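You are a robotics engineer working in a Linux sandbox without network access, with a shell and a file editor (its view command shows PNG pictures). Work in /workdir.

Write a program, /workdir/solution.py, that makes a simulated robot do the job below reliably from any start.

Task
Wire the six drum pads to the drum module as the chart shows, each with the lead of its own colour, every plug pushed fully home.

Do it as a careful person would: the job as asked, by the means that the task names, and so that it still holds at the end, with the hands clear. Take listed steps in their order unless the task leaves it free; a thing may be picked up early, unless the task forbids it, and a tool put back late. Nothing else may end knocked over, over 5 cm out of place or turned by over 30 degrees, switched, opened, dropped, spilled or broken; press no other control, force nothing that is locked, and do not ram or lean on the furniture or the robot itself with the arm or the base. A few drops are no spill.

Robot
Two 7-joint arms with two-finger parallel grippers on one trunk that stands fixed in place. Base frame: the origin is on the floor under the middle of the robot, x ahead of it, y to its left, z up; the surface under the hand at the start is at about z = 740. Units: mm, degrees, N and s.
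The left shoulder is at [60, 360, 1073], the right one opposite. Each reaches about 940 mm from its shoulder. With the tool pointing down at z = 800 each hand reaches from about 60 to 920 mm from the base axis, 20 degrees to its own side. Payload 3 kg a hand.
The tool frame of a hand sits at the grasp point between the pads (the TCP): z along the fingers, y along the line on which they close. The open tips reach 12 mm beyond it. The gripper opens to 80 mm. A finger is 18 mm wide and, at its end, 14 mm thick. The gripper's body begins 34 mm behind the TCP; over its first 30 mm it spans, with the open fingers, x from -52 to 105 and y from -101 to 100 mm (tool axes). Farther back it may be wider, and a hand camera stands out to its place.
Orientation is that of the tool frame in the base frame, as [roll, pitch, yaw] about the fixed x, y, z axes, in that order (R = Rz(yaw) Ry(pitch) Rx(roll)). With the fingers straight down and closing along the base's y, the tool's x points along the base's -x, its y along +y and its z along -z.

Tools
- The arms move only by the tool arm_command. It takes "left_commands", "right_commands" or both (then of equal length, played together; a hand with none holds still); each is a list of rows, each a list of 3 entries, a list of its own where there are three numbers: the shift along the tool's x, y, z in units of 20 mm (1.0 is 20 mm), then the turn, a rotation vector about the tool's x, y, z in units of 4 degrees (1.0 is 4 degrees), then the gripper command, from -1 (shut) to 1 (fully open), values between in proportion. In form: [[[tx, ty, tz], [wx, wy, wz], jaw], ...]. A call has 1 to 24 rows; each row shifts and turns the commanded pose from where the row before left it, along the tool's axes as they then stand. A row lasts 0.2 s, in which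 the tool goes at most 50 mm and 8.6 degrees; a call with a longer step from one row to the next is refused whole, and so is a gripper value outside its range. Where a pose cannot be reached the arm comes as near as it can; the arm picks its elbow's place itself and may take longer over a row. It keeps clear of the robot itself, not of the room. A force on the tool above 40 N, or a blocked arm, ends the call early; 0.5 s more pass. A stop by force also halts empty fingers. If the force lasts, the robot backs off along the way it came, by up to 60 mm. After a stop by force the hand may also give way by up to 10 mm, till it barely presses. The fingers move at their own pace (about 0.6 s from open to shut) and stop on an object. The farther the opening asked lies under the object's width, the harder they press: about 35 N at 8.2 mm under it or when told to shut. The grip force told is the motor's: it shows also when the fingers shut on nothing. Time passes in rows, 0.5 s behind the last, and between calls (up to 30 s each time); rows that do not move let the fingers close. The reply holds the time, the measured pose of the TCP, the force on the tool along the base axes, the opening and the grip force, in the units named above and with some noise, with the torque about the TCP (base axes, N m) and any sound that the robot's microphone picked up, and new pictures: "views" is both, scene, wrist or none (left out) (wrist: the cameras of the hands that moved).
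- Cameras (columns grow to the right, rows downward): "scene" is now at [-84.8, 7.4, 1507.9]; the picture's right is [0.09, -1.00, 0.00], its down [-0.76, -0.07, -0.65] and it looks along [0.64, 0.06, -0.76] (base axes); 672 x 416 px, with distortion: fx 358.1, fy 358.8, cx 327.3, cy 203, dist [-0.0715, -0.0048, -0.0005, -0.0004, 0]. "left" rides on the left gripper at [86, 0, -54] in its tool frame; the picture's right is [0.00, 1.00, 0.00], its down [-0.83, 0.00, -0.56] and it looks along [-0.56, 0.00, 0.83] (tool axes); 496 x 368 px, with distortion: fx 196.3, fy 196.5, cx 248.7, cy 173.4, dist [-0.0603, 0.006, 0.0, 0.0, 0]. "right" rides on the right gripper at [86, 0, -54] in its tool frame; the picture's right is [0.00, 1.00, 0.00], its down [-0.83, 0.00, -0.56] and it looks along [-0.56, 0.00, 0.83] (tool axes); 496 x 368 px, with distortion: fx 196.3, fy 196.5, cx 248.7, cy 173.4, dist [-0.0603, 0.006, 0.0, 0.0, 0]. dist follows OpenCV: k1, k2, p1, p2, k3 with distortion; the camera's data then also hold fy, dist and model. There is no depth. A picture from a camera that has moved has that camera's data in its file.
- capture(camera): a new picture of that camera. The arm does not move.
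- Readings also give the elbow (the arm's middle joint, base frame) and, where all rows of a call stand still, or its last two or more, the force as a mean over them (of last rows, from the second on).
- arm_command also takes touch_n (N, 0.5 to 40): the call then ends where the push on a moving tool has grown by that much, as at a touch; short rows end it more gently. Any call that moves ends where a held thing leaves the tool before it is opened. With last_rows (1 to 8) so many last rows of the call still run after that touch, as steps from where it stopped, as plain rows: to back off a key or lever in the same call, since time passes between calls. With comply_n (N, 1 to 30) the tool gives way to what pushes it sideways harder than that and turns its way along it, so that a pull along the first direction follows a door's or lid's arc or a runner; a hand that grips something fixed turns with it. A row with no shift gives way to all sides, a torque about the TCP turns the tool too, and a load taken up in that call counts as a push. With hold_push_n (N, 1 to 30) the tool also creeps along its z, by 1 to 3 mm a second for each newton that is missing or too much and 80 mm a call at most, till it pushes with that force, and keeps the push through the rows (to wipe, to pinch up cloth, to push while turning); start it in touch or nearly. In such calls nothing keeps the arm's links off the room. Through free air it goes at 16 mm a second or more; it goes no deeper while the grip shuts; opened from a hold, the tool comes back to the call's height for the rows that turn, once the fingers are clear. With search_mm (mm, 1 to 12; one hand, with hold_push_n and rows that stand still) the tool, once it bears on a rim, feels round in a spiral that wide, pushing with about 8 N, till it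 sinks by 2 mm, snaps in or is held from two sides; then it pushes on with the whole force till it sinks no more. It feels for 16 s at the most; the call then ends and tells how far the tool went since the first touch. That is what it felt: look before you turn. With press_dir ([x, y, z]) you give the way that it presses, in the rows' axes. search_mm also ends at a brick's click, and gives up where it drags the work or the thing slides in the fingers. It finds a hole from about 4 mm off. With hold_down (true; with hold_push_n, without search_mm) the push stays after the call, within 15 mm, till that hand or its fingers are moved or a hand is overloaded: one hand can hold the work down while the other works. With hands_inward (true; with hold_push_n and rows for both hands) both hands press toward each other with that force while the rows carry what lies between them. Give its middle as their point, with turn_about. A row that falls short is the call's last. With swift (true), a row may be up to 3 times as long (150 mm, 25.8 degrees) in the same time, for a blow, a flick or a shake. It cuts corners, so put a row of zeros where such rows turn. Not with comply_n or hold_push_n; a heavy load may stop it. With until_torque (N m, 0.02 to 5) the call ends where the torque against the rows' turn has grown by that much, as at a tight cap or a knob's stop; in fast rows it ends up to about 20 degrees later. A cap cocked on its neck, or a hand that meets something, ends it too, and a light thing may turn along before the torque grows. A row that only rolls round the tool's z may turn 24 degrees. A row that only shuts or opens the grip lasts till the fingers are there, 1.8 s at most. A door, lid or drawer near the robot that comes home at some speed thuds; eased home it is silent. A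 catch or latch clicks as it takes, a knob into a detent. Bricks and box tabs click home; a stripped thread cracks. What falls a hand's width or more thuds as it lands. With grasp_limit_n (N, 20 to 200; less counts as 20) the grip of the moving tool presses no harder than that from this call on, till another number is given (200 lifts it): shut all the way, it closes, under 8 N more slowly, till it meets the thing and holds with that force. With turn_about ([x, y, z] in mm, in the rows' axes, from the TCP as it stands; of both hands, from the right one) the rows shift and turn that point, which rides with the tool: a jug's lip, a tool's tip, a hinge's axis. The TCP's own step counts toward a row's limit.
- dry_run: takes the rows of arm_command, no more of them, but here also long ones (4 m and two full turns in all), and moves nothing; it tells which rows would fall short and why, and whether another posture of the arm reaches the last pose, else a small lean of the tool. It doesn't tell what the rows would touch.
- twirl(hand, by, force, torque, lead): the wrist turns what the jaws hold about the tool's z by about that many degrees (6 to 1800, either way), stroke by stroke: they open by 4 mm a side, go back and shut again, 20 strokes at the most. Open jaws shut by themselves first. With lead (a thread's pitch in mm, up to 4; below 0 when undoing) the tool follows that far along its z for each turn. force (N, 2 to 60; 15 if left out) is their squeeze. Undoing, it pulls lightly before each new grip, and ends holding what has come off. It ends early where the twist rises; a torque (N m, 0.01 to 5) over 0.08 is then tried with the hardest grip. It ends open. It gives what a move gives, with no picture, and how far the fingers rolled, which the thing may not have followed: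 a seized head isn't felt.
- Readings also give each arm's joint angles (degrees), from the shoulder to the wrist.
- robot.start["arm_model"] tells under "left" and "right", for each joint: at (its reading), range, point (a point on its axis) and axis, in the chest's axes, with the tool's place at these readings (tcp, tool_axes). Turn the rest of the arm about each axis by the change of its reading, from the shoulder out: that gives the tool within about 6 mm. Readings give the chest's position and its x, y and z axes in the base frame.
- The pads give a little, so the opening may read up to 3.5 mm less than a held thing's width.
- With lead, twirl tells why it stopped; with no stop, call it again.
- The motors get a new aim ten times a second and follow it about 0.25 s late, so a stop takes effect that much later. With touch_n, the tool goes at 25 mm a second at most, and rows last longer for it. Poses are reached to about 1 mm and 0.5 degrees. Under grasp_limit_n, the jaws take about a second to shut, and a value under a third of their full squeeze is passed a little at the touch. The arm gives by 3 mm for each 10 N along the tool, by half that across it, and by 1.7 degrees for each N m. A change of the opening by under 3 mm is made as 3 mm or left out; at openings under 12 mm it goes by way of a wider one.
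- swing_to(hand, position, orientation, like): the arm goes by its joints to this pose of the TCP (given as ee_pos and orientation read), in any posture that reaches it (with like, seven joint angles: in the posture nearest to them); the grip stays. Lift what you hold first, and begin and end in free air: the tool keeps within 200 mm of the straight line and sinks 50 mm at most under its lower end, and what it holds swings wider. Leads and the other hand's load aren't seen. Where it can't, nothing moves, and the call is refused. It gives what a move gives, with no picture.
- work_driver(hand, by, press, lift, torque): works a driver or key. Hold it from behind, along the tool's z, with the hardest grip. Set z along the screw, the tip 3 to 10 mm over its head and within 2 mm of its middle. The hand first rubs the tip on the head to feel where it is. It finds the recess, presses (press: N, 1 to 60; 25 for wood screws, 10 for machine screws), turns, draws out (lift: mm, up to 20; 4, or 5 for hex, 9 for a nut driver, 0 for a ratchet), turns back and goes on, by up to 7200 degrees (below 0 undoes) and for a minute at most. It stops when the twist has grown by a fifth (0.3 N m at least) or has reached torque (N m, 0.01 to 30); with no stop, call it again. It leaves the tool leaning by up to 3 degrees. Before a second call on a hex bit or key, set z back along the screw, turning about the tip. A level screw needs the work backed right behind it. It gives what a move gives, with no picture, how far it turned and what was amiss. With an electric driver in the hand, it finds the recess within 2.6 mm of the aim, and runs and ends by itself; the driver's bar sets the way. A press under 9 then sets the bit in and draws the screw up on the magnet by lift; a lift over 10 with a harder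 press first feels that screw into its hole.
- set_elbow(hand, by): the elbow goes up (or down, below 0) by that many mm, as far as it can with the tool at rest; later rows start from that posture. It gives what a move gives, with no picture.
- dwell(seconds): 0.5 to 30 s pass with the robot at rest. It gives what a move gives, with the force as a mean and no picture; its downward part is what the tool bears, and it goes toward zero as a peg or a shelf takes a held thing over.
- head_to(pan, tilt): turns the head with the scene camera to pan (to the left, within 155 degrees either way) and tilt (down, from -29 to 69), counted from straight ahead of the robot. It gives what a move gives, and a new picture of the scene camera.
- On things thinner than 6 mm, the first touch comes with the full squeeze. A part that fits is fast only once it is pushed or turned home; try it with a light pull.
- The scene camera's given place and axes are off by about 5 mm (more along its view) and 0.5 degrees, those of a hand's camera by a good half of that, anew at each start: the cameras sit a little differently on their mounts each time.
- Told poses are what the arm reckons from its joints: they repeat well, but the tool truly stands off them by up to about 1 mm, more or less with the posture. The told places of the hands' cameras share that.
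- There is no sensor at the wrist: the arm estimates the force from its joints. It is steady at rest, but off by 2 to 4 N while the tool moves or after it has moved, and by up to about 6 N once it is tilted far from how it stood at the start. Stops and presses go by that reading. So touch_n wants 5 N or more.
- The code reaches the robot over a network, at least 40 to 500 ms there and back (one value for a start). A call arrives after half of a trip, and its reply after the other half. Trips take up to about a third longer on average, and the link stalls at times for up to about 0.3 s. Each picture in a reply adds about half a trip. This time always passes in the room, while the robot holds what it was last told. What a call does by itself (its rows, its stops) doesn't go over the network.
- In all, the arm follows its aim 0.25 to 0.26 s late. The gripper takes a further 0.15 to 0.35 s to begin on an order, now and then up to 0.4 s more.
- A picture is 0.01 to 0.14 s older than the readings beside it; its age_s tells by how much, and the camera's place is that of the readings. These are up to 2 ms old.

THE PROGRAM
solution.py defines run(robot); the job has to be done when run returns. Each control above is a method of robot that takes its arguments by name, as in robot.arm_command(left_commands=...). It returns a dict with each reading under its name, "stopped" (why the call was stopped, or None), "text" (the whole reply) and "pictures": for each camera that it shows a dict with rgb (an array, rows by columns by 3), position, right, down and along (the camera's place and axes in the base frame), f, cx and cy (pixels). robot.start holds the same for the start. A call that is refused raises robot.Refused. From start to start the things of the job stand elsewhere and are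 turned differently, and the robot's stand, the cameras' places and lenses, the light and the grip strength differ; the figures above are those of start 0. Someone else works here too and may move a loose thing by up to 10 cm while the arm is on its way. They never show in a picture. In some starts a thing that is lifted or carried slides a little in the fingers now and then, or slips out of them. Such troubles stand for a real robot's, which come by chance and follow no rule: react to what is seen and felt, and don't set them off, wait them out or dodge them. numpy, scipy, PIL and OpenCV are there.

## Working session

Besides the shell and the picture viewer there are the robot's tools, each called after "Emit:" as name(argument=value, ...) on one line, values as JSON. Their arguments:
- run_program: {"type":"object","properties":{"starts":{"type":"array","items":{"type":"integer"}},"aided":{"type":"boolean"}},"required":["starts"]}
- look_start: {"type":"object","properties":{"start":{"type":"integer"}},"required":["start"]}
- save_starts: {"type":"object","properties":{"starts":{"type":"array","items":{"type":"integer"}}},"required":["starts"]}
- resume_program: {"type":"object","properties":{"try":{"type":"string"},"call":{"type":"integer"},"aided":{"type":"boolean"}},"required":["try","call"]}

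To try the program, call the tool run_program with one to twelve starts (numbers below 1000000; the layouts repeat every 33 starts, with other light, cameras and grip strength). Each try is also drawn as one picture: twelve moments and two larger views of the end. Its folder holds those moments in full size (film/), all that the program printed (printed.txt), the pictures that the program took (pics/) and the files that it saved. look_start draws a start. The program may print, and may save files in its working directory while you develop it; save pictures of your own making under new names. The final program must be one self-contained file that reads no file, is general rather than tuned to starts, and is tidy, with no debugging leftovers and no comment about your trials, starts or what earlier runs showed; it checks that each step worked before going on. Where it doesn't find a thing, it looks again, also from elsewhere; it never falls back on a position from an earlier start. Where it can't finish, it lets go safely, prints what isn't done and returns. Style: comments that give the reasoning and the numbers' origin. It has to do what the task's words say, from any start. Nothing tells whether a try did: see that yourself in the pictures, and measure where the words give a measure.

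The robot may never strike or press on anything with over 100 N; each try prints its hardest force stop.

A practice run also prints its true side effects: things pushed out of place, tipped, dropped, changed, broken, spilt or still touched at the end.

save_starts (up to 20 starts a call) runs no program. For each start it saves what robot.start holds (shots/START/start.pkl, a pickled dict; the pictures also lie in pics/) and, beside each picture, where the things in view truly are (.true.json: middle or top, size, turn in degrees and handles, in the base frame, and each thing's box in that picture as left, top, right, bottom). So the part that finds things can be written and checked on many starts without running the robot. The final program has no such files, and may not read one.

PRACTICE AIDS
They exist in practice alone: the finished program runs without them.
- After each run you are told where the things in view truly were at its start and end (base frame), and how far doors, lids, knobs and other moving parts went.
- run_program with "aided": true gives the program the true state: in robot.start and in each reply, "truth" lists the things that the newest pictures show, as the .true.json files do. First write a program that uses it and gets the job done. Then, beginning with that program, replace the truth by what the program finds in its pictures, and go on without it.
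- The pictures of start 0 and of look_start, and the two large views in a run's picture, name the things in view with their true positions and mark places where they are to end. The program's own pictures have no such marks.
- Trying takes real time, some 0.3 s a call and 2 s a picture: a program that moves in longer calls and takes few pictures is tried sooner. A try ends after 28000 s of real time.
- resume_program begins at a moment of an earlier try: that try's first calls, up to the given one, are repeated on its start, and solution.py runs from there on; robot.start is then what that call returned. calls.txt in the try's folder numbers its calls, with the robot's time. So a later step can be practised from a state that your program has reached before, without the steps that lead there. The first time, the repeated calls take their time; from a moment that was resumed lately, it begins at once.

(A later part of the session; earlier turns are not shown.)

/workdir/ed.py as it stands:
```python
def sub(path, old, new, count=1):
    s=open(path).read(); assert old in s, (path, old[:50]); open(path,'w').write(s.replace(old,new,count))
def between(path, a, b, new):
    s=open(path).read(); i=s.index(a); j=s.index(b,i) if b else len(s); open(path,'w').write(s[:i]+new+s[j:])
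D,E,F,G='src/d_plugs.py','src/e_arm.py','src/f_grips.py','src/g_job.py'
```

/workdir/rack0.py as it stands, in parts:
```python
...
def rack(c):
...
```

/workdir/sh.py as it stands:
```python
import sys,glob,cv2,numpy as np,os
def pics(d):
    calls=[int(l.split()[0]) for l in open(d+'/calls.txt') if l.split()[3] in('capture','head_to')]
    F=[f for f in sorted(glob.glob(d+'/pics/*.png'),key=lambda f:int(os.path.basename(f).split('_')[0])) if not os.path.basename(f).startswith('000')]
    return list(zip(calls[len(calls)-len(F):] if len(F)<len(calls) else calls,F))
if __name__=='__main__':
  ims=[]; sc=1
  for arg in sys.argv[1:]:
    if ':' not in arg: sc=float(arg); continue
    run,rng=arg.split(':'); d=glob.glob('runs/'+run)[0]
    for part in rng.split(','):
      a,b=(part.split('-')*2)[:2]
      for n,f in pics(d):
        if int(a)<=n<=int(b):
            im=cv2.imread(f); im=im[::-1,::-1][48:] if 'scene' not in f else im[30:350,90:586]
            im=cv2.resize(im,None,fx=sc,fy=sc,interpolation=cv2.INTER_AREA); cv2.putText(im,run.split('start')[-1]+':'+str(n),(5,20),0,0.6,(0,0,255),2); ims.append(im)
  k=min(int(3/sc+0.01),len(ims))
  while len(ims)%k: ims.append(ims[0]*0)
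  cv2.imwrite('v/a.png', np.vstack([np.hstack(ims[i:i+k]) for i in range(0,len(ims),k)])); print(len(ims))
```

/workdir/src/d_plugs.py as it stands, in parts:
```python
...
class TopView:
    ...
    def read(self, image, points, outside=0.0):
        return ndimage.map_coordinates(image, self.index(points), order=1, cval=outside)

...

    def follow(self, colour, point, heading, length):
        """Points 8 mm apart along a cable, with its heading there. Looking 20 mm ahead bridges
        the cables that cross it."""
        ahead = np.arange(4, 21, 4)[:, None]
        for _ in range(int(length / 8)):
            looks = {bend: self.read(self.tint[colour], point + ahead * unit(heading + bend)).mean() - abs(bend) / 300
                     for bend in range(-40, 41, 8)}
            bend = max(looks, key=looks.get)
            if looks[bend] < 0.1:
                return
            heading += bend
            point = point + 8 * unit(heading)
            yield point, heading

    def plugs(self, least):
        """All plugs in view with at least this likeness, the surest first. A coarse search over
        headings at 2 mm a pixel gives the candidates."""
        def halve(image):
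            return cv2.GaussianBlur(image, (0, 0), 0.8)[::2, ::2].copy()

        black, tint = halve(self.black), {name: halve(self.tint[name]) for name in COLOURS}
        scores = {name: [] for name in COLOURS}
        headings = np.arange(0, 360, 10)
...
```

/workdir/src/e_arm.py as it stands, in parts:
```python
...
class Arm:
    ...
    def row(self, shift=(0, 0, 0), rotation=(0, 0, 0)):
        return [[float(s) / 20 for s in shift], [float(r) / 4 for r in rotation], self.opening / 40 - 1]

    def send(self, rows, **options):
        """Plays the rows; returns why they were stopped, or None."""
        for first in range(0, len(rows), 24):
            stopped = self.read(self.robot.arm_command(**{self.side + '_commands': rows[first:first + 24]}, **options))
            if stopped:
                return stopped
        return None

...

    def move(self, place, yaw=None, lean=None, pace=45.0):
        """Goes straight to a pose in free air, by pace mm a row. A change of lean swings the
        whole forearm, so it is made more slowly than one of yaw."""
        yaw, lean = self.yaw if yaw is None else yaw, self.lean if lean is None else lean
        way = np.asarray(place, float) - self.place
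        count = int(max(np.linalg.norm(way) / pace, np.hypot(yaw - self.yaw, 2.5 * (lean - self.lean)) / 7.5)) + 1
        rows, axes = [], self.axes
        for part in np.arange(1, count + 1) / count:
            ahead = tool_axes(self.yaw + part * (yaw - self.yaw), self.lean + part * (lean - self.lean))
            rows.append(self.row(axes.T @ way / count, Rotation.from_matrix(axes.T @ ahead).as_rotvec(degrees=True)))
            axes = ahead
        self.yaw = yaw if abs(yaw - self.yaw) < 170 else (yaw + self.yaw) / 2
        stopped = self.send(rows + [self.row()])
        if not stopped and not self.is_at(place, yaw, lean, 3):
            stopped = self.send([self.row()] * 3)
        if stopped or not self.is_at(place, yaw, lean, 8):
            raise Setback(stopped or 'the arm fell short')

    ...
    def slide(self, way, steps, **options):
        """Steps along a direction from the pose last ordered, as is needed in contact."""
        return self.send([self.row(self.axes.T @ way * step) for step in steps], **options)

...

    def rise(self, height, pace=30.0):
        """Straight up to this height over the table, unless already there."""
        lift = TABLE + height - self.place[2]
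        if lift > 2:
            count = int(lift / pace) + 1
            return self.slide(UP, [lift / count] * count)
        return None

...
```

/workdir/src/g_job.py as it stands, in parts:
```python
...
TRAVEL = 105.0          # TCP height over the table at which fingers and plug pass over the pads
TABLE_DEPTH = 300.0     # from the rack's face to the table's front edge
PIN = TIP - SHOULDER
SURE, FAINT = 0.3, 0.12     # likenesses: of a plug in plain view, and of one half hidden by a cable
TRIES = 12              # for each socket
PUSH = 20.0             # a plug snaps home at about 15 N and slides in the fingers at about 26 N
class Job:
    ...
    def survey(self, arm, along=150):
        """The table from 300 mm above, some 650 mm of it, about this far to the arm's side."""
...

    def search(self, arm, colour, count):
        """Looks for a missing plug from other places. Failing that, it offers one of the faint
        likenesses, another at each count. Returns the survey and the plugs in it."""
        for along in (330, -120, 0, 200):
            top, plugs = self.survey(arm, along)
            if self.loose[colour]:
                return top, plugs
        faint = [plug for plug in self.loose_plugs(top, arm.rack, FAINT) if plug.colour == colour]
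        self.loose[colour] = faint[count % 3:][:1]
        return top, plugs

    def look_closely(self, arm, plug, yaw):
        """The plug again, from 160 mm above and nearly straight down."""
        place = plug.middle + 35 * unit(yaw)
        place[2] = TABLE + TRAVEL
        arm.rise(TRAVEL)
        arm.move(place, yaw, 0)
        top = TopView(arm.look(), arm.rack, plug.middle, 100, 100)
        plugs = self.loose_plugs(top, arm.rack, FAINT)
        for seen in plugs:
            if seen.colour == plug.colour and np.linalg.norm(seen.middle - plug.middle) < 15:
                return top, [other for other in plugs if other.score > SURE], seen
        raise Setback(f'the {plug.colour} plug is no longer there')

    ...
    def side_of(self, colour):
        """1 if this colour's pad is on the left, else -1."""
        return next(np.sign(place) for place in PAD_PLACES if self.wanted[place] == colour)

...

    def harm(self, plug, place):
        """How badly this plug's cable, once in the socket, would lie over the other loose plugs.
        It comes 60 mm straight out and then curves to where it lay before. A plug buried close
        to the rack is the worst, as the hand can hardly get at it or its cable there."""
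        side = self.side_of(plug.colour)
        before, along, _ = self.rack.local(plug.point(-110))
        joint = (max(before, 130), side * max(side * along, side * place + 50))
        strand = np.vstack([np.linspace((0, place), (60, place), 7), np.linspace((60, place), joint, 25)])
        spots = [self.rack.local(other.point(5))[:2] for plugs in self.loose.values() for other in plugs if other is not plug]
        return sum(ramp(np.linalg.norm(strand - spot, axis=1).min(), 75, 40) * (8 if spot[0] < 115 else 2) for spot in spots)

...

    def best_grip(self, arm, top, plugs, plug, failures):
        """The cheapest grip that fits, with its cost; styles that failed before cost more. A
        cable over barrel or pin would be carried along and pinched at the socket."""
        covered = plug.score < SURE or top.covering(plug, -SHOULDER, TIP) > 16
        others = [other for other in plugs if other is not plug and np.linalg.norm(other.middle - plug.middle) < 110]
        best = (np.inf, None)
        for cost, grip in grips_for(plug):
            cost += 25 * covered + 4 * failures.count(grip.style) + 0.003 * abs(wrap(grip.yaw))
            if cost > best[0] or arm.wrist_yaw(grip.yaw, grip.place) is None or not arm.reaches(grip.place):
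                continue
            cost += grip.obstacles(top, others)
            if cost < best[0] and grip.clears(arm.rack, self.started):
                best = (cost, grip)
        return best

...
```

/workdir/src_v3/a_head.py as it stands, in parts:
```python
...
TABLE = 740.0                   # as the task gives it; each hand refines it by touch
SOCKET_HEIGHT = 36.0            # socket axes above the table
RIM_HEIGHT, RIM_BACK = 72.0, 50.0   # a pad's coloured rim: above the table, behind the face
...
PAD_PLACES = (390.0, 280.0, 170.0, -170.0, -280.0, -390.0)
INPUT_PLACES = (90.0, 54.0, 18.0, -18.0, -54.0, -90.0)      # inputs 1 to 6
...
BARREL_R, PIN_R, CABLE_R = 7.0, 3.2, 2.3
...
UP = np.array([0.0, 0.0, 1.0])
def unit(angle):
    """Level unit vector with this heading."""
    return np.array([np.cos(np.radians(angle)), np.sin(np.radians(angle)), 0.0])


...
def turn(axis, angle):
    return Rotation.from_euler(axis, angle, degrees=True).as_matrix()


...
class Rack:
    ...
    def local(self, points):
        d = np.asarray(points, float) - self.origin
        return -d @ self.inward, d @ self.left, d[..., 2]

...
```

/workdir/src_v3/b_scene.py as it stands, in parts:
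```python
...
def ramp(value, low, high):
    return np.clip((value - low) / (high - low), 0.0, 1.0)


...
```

View /workdir/v/a.png

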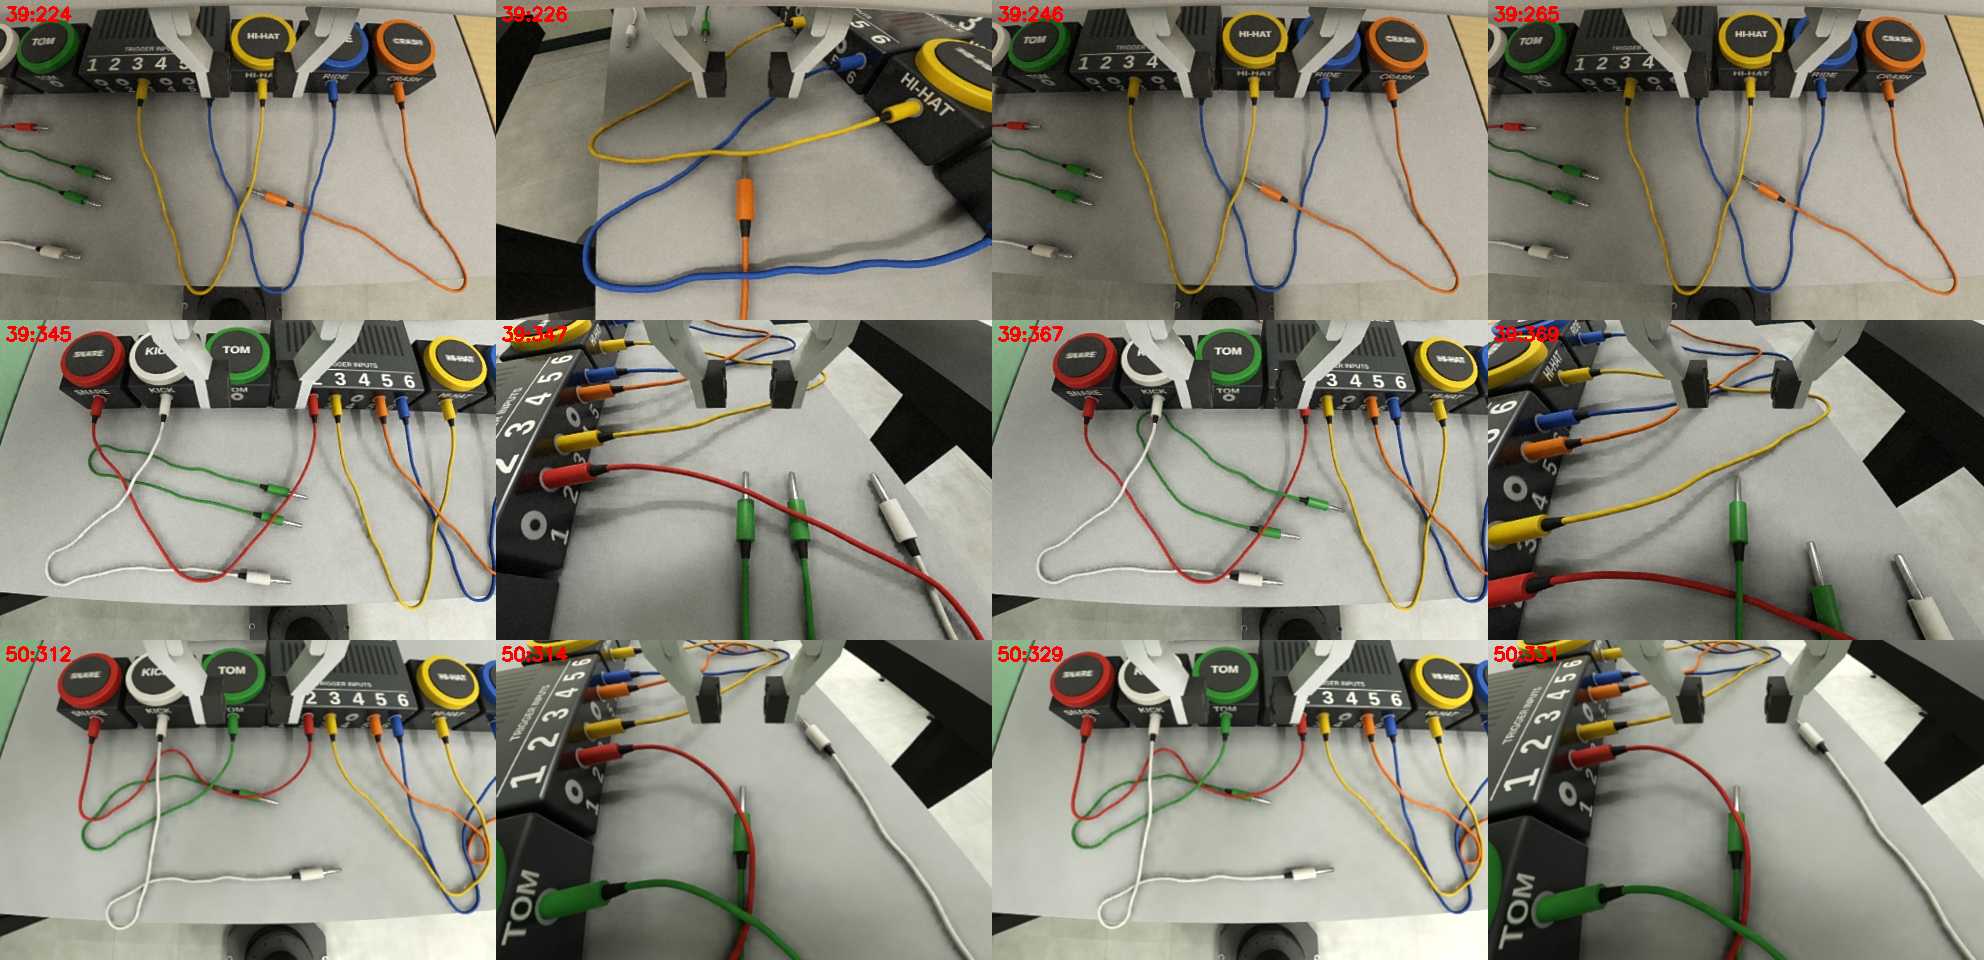

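```bash
cd /workdir && grep -vE "^ *[0-9]+ c[0-9]+ +(push|touch|gap|fed|ready|regrip|socket|swung|turn)" runs/020_start23/log.txt | cut -c1-130 | sed -n 17,60p; python sh.py '020_start23:226,228,245-253,274,276,293,295,301,303,330-380' 0.75
```

```text
  330 c165 SEATED yellow 18.0
  341 c170 green -18.0 [(array([184.,  61.]), -96, 0.91)] 3.2
  345 c172 close [183.3  63. ] -95 0.96 ends turned 90.0 lean 0.0 tips 10.7 0.0 0.0 cost 3.6
  401 c200 SEATED green -18.0
  404 c202 red 54.0 [(array([105., 274.]), -74, 0.74)] 2.6
  409 c204 close [104.3 269.8] -75 0.84 sides turned 0.0 lean 8.0 tips 0.6 -4.0 -2.5 cost 2.1
  448 c224 SEATED red 54.0
  452 c226 white 280.0 [(array([252.,  50.]), -102, 0.61), (array([213.,  39.]), -101, 0.58)] 27.8
  456 c228 pluck cost 28.1 cover 28 score 0.96
  456 c228 DRAG [212.  42.] -100 at 40 45
  495 c245 white 280.0 [(array([245., -13.]), -135, 1.03), (array([262.,  66.]), -105, 0.78)] 0.4
  502 c247 close [243.9 -12.2] -134 1.14 sides turned 0.0 lean 0.0 tips 0.6 -4.0 0.0 cost 0.4
  552 c272 SEATED white 280.0
  555 c274 white 90.0 [(array([262.,  66.]), -112, 0.71)] 25.3
  561 c276 pluck cost 28.5 cover 29 score 0.92
  561 c276 DRAG [262.  65.] -112 at 56 17
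  602 c293 white 90.0 [(array([265., 133.]), -156, 0.33)] 25.5
  609 c295 pluck cost 37.1 cover 131 score 0.34
  609 c295 SETBACK: the white lead lies out of reach
  624 c301 white 90.0 [(array([263., 134.]), -157, 0.56)] 32.1
  630 c303 pluck cost 28.2 cover 133 score 0.32
  630 c303 SETBACK: the white lead lies out of reach
  634 c305 white 90.0 [(array([265., 133.]), -156, 0.31)] 25.5
  642 c307 pluck cost 31.9 cover 126 score 0.30
  642 c307 SETBACK: the white lead lies out of reach
  658 c313 white 90.0 [(array([263., 134.]), -156, 0.58)] 33.4
  663 c315 close [261.8 132.5] -156 0.3 sides turned 0.0 lean 0.0 tips 0.6 0.0 2.5 cost 28.3
  706 c335 SEATED white 90.0
  709 c336 STOPPED stopped in row 8 (left hand): the force on the tool passed its limit at 46 N (the readings are from after the s
  711 c337 STOPPED stopped (left hand): the force on the tool passed its limit at 57 N (the readings are from after the stop); the
  711 c337 SETBACK: stopped (left hand): the force on the tool passed its limit at 57 N (the readings are from after the stop); th
  712 c338 STOPPED stopped in row 2 (left hand): the force on the tool passed its limit at 40 N (the readings are from after the s
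  717 c340 STOPPED stopped in row 2 (left hand): the force on the tool passed its limit at 47 N (the readings are from after the s
  719 c341 STOPPED stopped (left hand): the force on the tool passed its limit at 45 N (the readings are from after the stop); the
  719 c341 SETBACK: stopped (left hand): the force on the tool passed its limit at 45 N (the readings are from after the stop); th
  720 c342 STOPPED stopped in row 2 (left hand): the force on the tool passed its limit at 44 N (the readings are from after the s
  725 c344 STOPPED stopped in row 2 (left hand): the force on the tool passed its limit at 48 N (the readings are from after the s
  726 c345 STOPPED stopped (left hand): the force on the tool passed its limit at 50 N (the readings are from after the stop); the
  726 c345 SETBACK: stopped (left hand): the force on the tool passed its limit at 50 N (the readings are from after the stop); th
  728 c346 STOPPED stopped in row 2 (left hand): the force on the tool passed its limit at 47 N (the readings are from after the s
  733 c348 STOPPED stopped in row 2 (left hand): the force on the tool passed its limit at 46 N (the readings are from after the s
  734 c349 STOPPED stopped (left hand): the force on the tool passed its limit at 47 N (the readings are from after the stop); the
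  734 c349 SETBACK: stopped (left hand): the force on the tool passed its limit at 47 N (the readings are from after the stop); th
  735 c350 STOPPED stopped in row 2 (left hand): the force on the tool passed its limit at 45 N (the readings are from after the s
12
```

View /workdir/v/a.png

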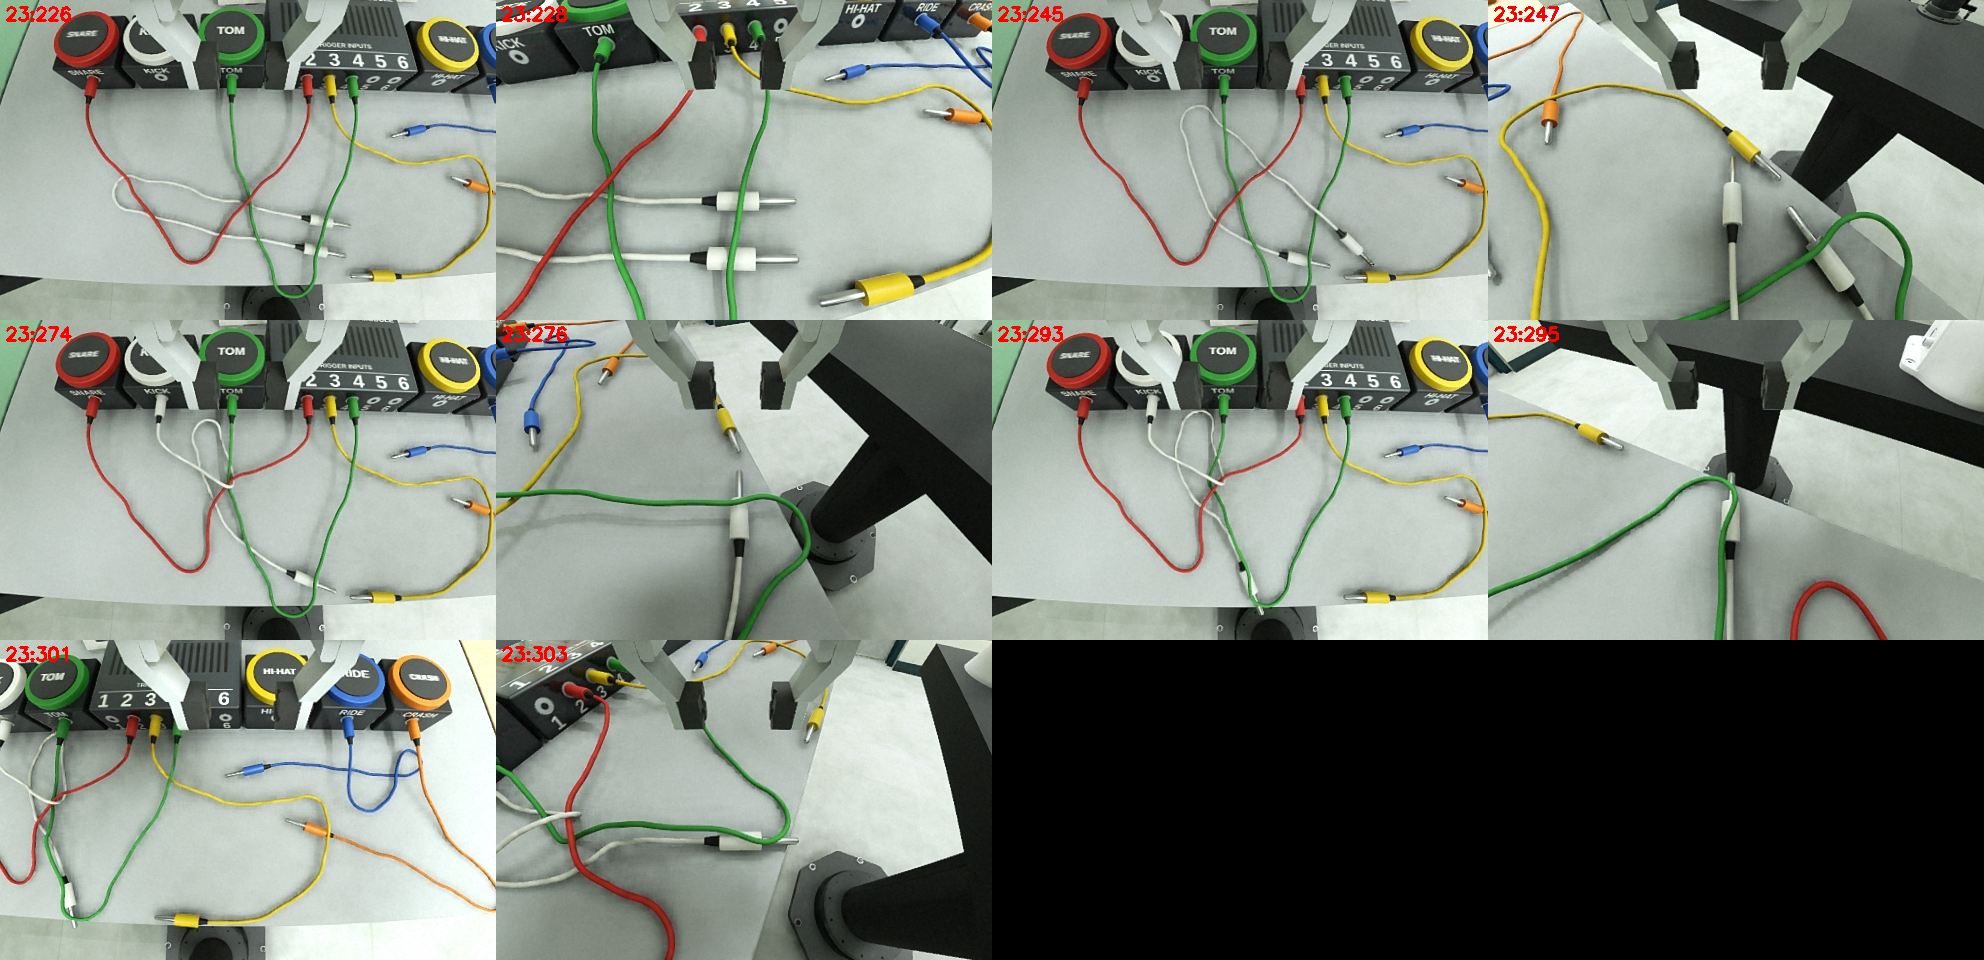

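```bash
cd /workdir && ls runs/020_start23/film; python sh.py '020_start23:320-335' 1; cp v/a.png v/b.png; awk '$1>=332 && $1<=340' runs/020_start23/calls.log | cut -c1-200; python -c "
import cv2,glob
f=sorted(glob.glob('runs/020_start23/film/*'))[-1]
im=cv2.imread(f);print(im.shape)
im=cv2.imread('runs/020_start23/film.png');print(im.shape); cv2.imwrite('v/a.png',im[im.shape[0]*55//100:])"
```

```text
00_0s.png
01_36s.png
02_64s.png
03_101s.png
04_128s.png
05_189s.png
06_239s.png
07_336s.png
08_416s.png
09_575s.png
10_677s.png
11_755s.png
1
332 arm_command {'hold_push_n': 20.0, 'press_dir': [-0.9990452978942524, 0.002495410718119958, -0.04361497083265]} left 3 [653.6, 75.2, 782.0] [179.9, -2.6, 180.0] [-22.5, 0.3, 2.9] 13.5 [31.4, 44.0, 
333 arm_command {} left 1 [653.6, 75.3, 781.9] [179.9, -2.6, 180.0] [-2.9, -0.5, -0.4] 23.4 [31.4, 43.9, -6.5, 98.3, 8.5, 40.6, 20.0] 702.9 None None
334 arm_command {} left 5 [659.2, 76.3, 815.6] [179.8, -2.0, 180.0] [-0.1, -2.8, -0.4] 23.4 [31.5, 40.6, -7.0, 98.5, 7.7, 43.3, 20.3] 704.8 None None
335 arm_command {} left 1 [659.7, 76.7, 844.6] [179.8, -2.1, 179.9] [-0.7, 0.0, -0.9] 23.4 [31.7, 37.5, -7.3, 98.9, 7.2, 46.0, 20.6] 706.0 None None
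336 arm_command {} left 14 [536.7, 279.3, 935.2] [179.0, -1.5, 179.2] [3.3, -13.8, -7.7] 34.6 [23.4, 1.7, -13.6, 138.5, -0.5, 41.5, 9.3] 709.4 stopped in row 8 (left hand): the force on the tool passe
337 swing_to {'hand': 'left', 'position': [420.0, 520.0, 1050.0], 'like': [np.float64(-23.962488974578186), 5, 0, 125, 0, 50, np.float64(-23.962488974578186)], 'orientation': [180.0, 0.0, 180.0]}
338 arm_command {} left 2 [531.8, 280.5, 932.9] [177.7, -2.4, 177.1] [6.3, -20.1, -12.2] 27.3 [23.2, 1.7, -13.1, 138.6, -2.4, 42.5, 9.0] 711.9 stopped in row 2 (left hand): the force on the tool passe
339 arm_command {} left 1 [530.5, 275.0, 929.5] [176.9, -2.7, 176.7] [0.2, -4.1, -4.1] 38.2 [23.5, 2.2, -12.6, 138.6, -3.3, 42.4, 10.0] 714.9 None None
340 arm_command {} left 8 [524.7, 284.5, 933.1] [179.2, -2.1, 177.3] [4.0, -11.8, -7.7] 48.9 [22.4, 0.2, -13.1, 140.6, -0.8, 41.4, 7.2] 717.1 stopped in row 2 (left hand): the force on the tool passed
(400, 640, 3)
(1000, 1280, 3)
```

View /workdir/v/a.png

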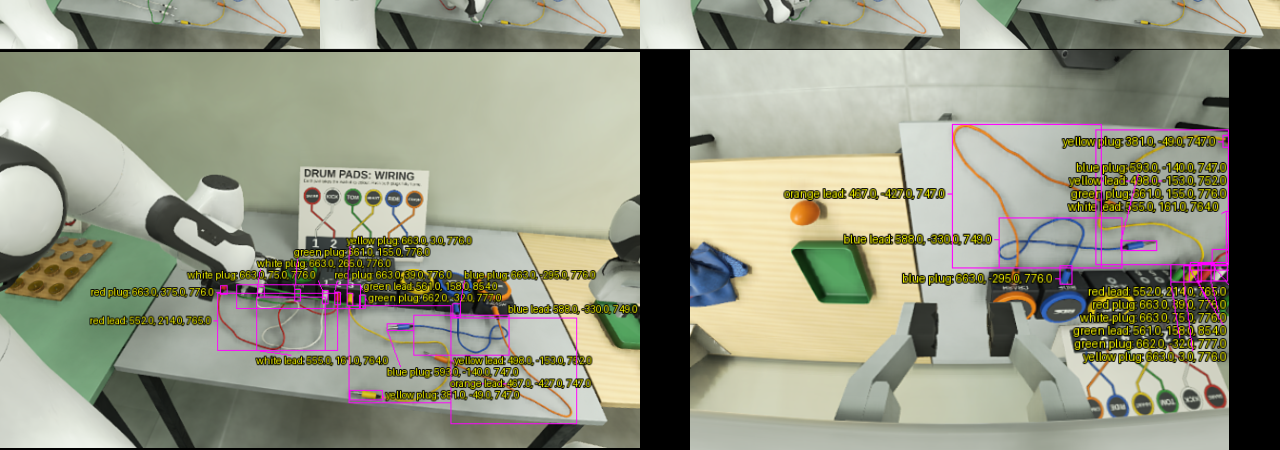

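```bash
cd /workdir && cp -r src src_v4 && cat > p1.py <<'EOF'
from ed import *
# ---- arm: guarded moves
sub(E,"def move(self, place, yaw=None, lean=None, pace=45.0):","def move(self, place, yaw=None, lean=None, pace=45.0, **options):")
sub(E,"stopped = self.send(rows + [self.row()])","stopped = self.send(rows + [self.row()], **options)")
sub(E,"def rise(self, height, pace=30.0):","def rise(self, height, pace=30.0, **options):")
sub(E,"return self.slide(UP, [lift / count] * count)","return self.slide(UP, [lift / count] * count, **options)")

# ---- cables
between(D,"    def follow(","    def plugs(",'''    def lead(self, colour):
        """Where cable of this colour shows."""
        return self.white_cable if colour == 'white' else self.tint[colour]

    def follow(self, colour, point, heading, length):
        """Points 8 mm apart along a cable, with the way gone and its heading there. Looking 20 mm
        ahead bridges the cables that cross it; where one hides it, the way goes straight on."""
        ahead = np.arange(4, 21, 4)[:, None]
        for way in range(8, length, 8):
            looks = {bend: self.read(self.lead(colour), point + ahead * unit(heading + bend)).mean() - abs(bend) / 300
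                     for bend in range(-40, 41, 8)}
            bend = max(looks, key=looks.get)
            heading += bend * (looks[bend] > 0.1)
            point = point + 8 * unit(heading)
            if looks[bend] > 0.1:
                yield way, point, heading

    def edge_crossings(self, colour, rack):
        """Where this colour's cable runs over the table's front edge."""
        line = rack.point(TABLE_DEPTH - 15, np.arange(-500, 501, 2), CABLE_R)
        strength = self.read(self.lead(colour), line)
        runs, count = ndimage.label(strength > 0.4)
        return [line[runs == run + 1].mean(axis=0) for run in range(count)]

''')
sub(G,"TABLE_DEPTH = 300.0     # from the rack's face to the table's front edge\n","")
sub('src/a_head.py',"SOCKET_HEIGHT = 36.0","TABLE_DEPTH = 300.0             # from the rack's face to the table's front edge\nSOCKET_HEIGHT = 36.0")
sub(G,"TRIES = 12 ","SNAG = 10.0             # a pull that tells of a taut cable, and is too weak to draw a plug\nTRIES = 12 ")

between(G,"    def search(","    def look_closely(",'''    def search(self, arm, colour):
        """Looks for a missing plug from other places. Returns the last survey and its plugs."""
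        for along in (330, 0, 200):
            top, plugs = self.survey(arm, along)
            if self.loose[colour]:
                break
        return top, plugs

''')

between(G,"    def harm(","    def best_grip(",'''    def buried_by(self, plug, place):
        """The other loose plugs, each with the likelihood that this plug's cable, once in the
        socket, lies over it. It comes 60 mm straight out and then curves to where it lay before."""
        side = self.side_of(plug.colour)
        before, along, _ = self.rack.local(plug.point(-110))
        joint = (max(before, 130), side * max(side * along, side * place + 50))
        strand = np.vstack([np.linspace((0, place), (60, place), 7), np.linspace((60, place), joint, 25)])
        return [(other, ramp(np.linalg.norm(strand - self.rack.local(other.point(5))[:2], axis=1).min(), 75, 40))
                for plugs in self.loose.values() for other in plugs if other.colour != plug.colour]

    def delay(self, place):
        """The socket with the least delay has its turn. Outer sockets go before inner ones, and
        so pads before inputs: then no plug is carried back over a lead that its own cable runs
        under, which would clasp that lead. An input waits for the plugs that it would bury. A
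        pad waits only for one close to the rack, where the hand could hardly get at it."""
        colour = self.wanted[place]
        if place in self.started:
            return -9 + self.tries[place]
        delay = max(self.tries[place] - 3, 0) - self.side_of(colour) * place / 110
        if place in INPUT_PLACES:
            delay += 2 + 20 * (self.pad_of(colour) not in self.started)
        for plug in self.loose.get(colour, [])[:1]:
            delay -= 4 * (self.rack.local(plug.middle)[0] > TABLE_DEPTH - 30 and place in INPUT_PLACES)
            for other, likelihood in self.buried_by(plug, place):
                close = self.rack.local(other.middle)[0] < 125
                if place in INPUT_PLACES:
                    delay += likelihood * (8 if close else 2)
                elif close and self.pad_of(other.colour) in self.started:
                    delay += likelihood * 12
        return delay

    def urgency(self, place, places):
        """An input has its turn at once if its plug holds up a pad."""
        return max([likelihood * 7 for pad in places if pad in PAD_PLACES and pad not in self.started
                    for plug in self.loose.get(self.wanted[pad], [])[:1] for other, likelihood in self.buried_by(plug, pad)
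                    if other.colour == self.wanted[place] and self.rack.local(other.middle)[0] < 125], default=0)

''')
EOF
python p1.py; grep -n "def tints" -A22 src/b_scene.py | head -40
```

```text
13:def tints(balanced):
14-    """How much each pixel of a white-balanced picture has each lead's colour, 0 to 1."""
15-    hue, saturation, value = cv2.split(cv2.cvtColor(np.float32(balanced), cv2.COLOR_RGB2HSV))
16-    strong = ramp(saturation, 0.15, 0.42) * ramp(value, 0.25, 0.45)
17-    return {name: np.float32(strong * ramp(np.abs(wrap(hue - middle)), 1.25 * width, 0.75 * width))
18-            for name, (middle, width) in HUES.items()}
19-
20-
21-def name_colours(samples):
22-    """Gives each of six white-balanced colours a different lead's name, or None if they
23-    don't sort clearly. White is the one without a hue."""
24-    samples = np.float32(samples)[None]
25-    hue, saturation, _ = cv2.cvtColor(samples, cv2.COLOR_RGB2HSV)[0].T
26-    saturation = saturation / max(saturation.max(), 0.1)
27-    misfit = np.array([2 * saturation if name == 'white' else
28-                       np.minimum(np.abs(wrap(hue - HUES[name][0])) / (2 * HUES[name][1]), 2)
29-                       + 2 * ramp(saturation, 0.3, 0.1) for name in COLOURS]).T
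30-    rows, columns = linear_sum_assignment(misfit)
31-    return [COLOURS[c] for c in columns] if misfit[rows, columns].max() < 0.9 else None
32-
33-
34-def contrast(image, light, dark):
35-    """At each pixel, the mean under the mask light less the mean under the mask dark."""
```

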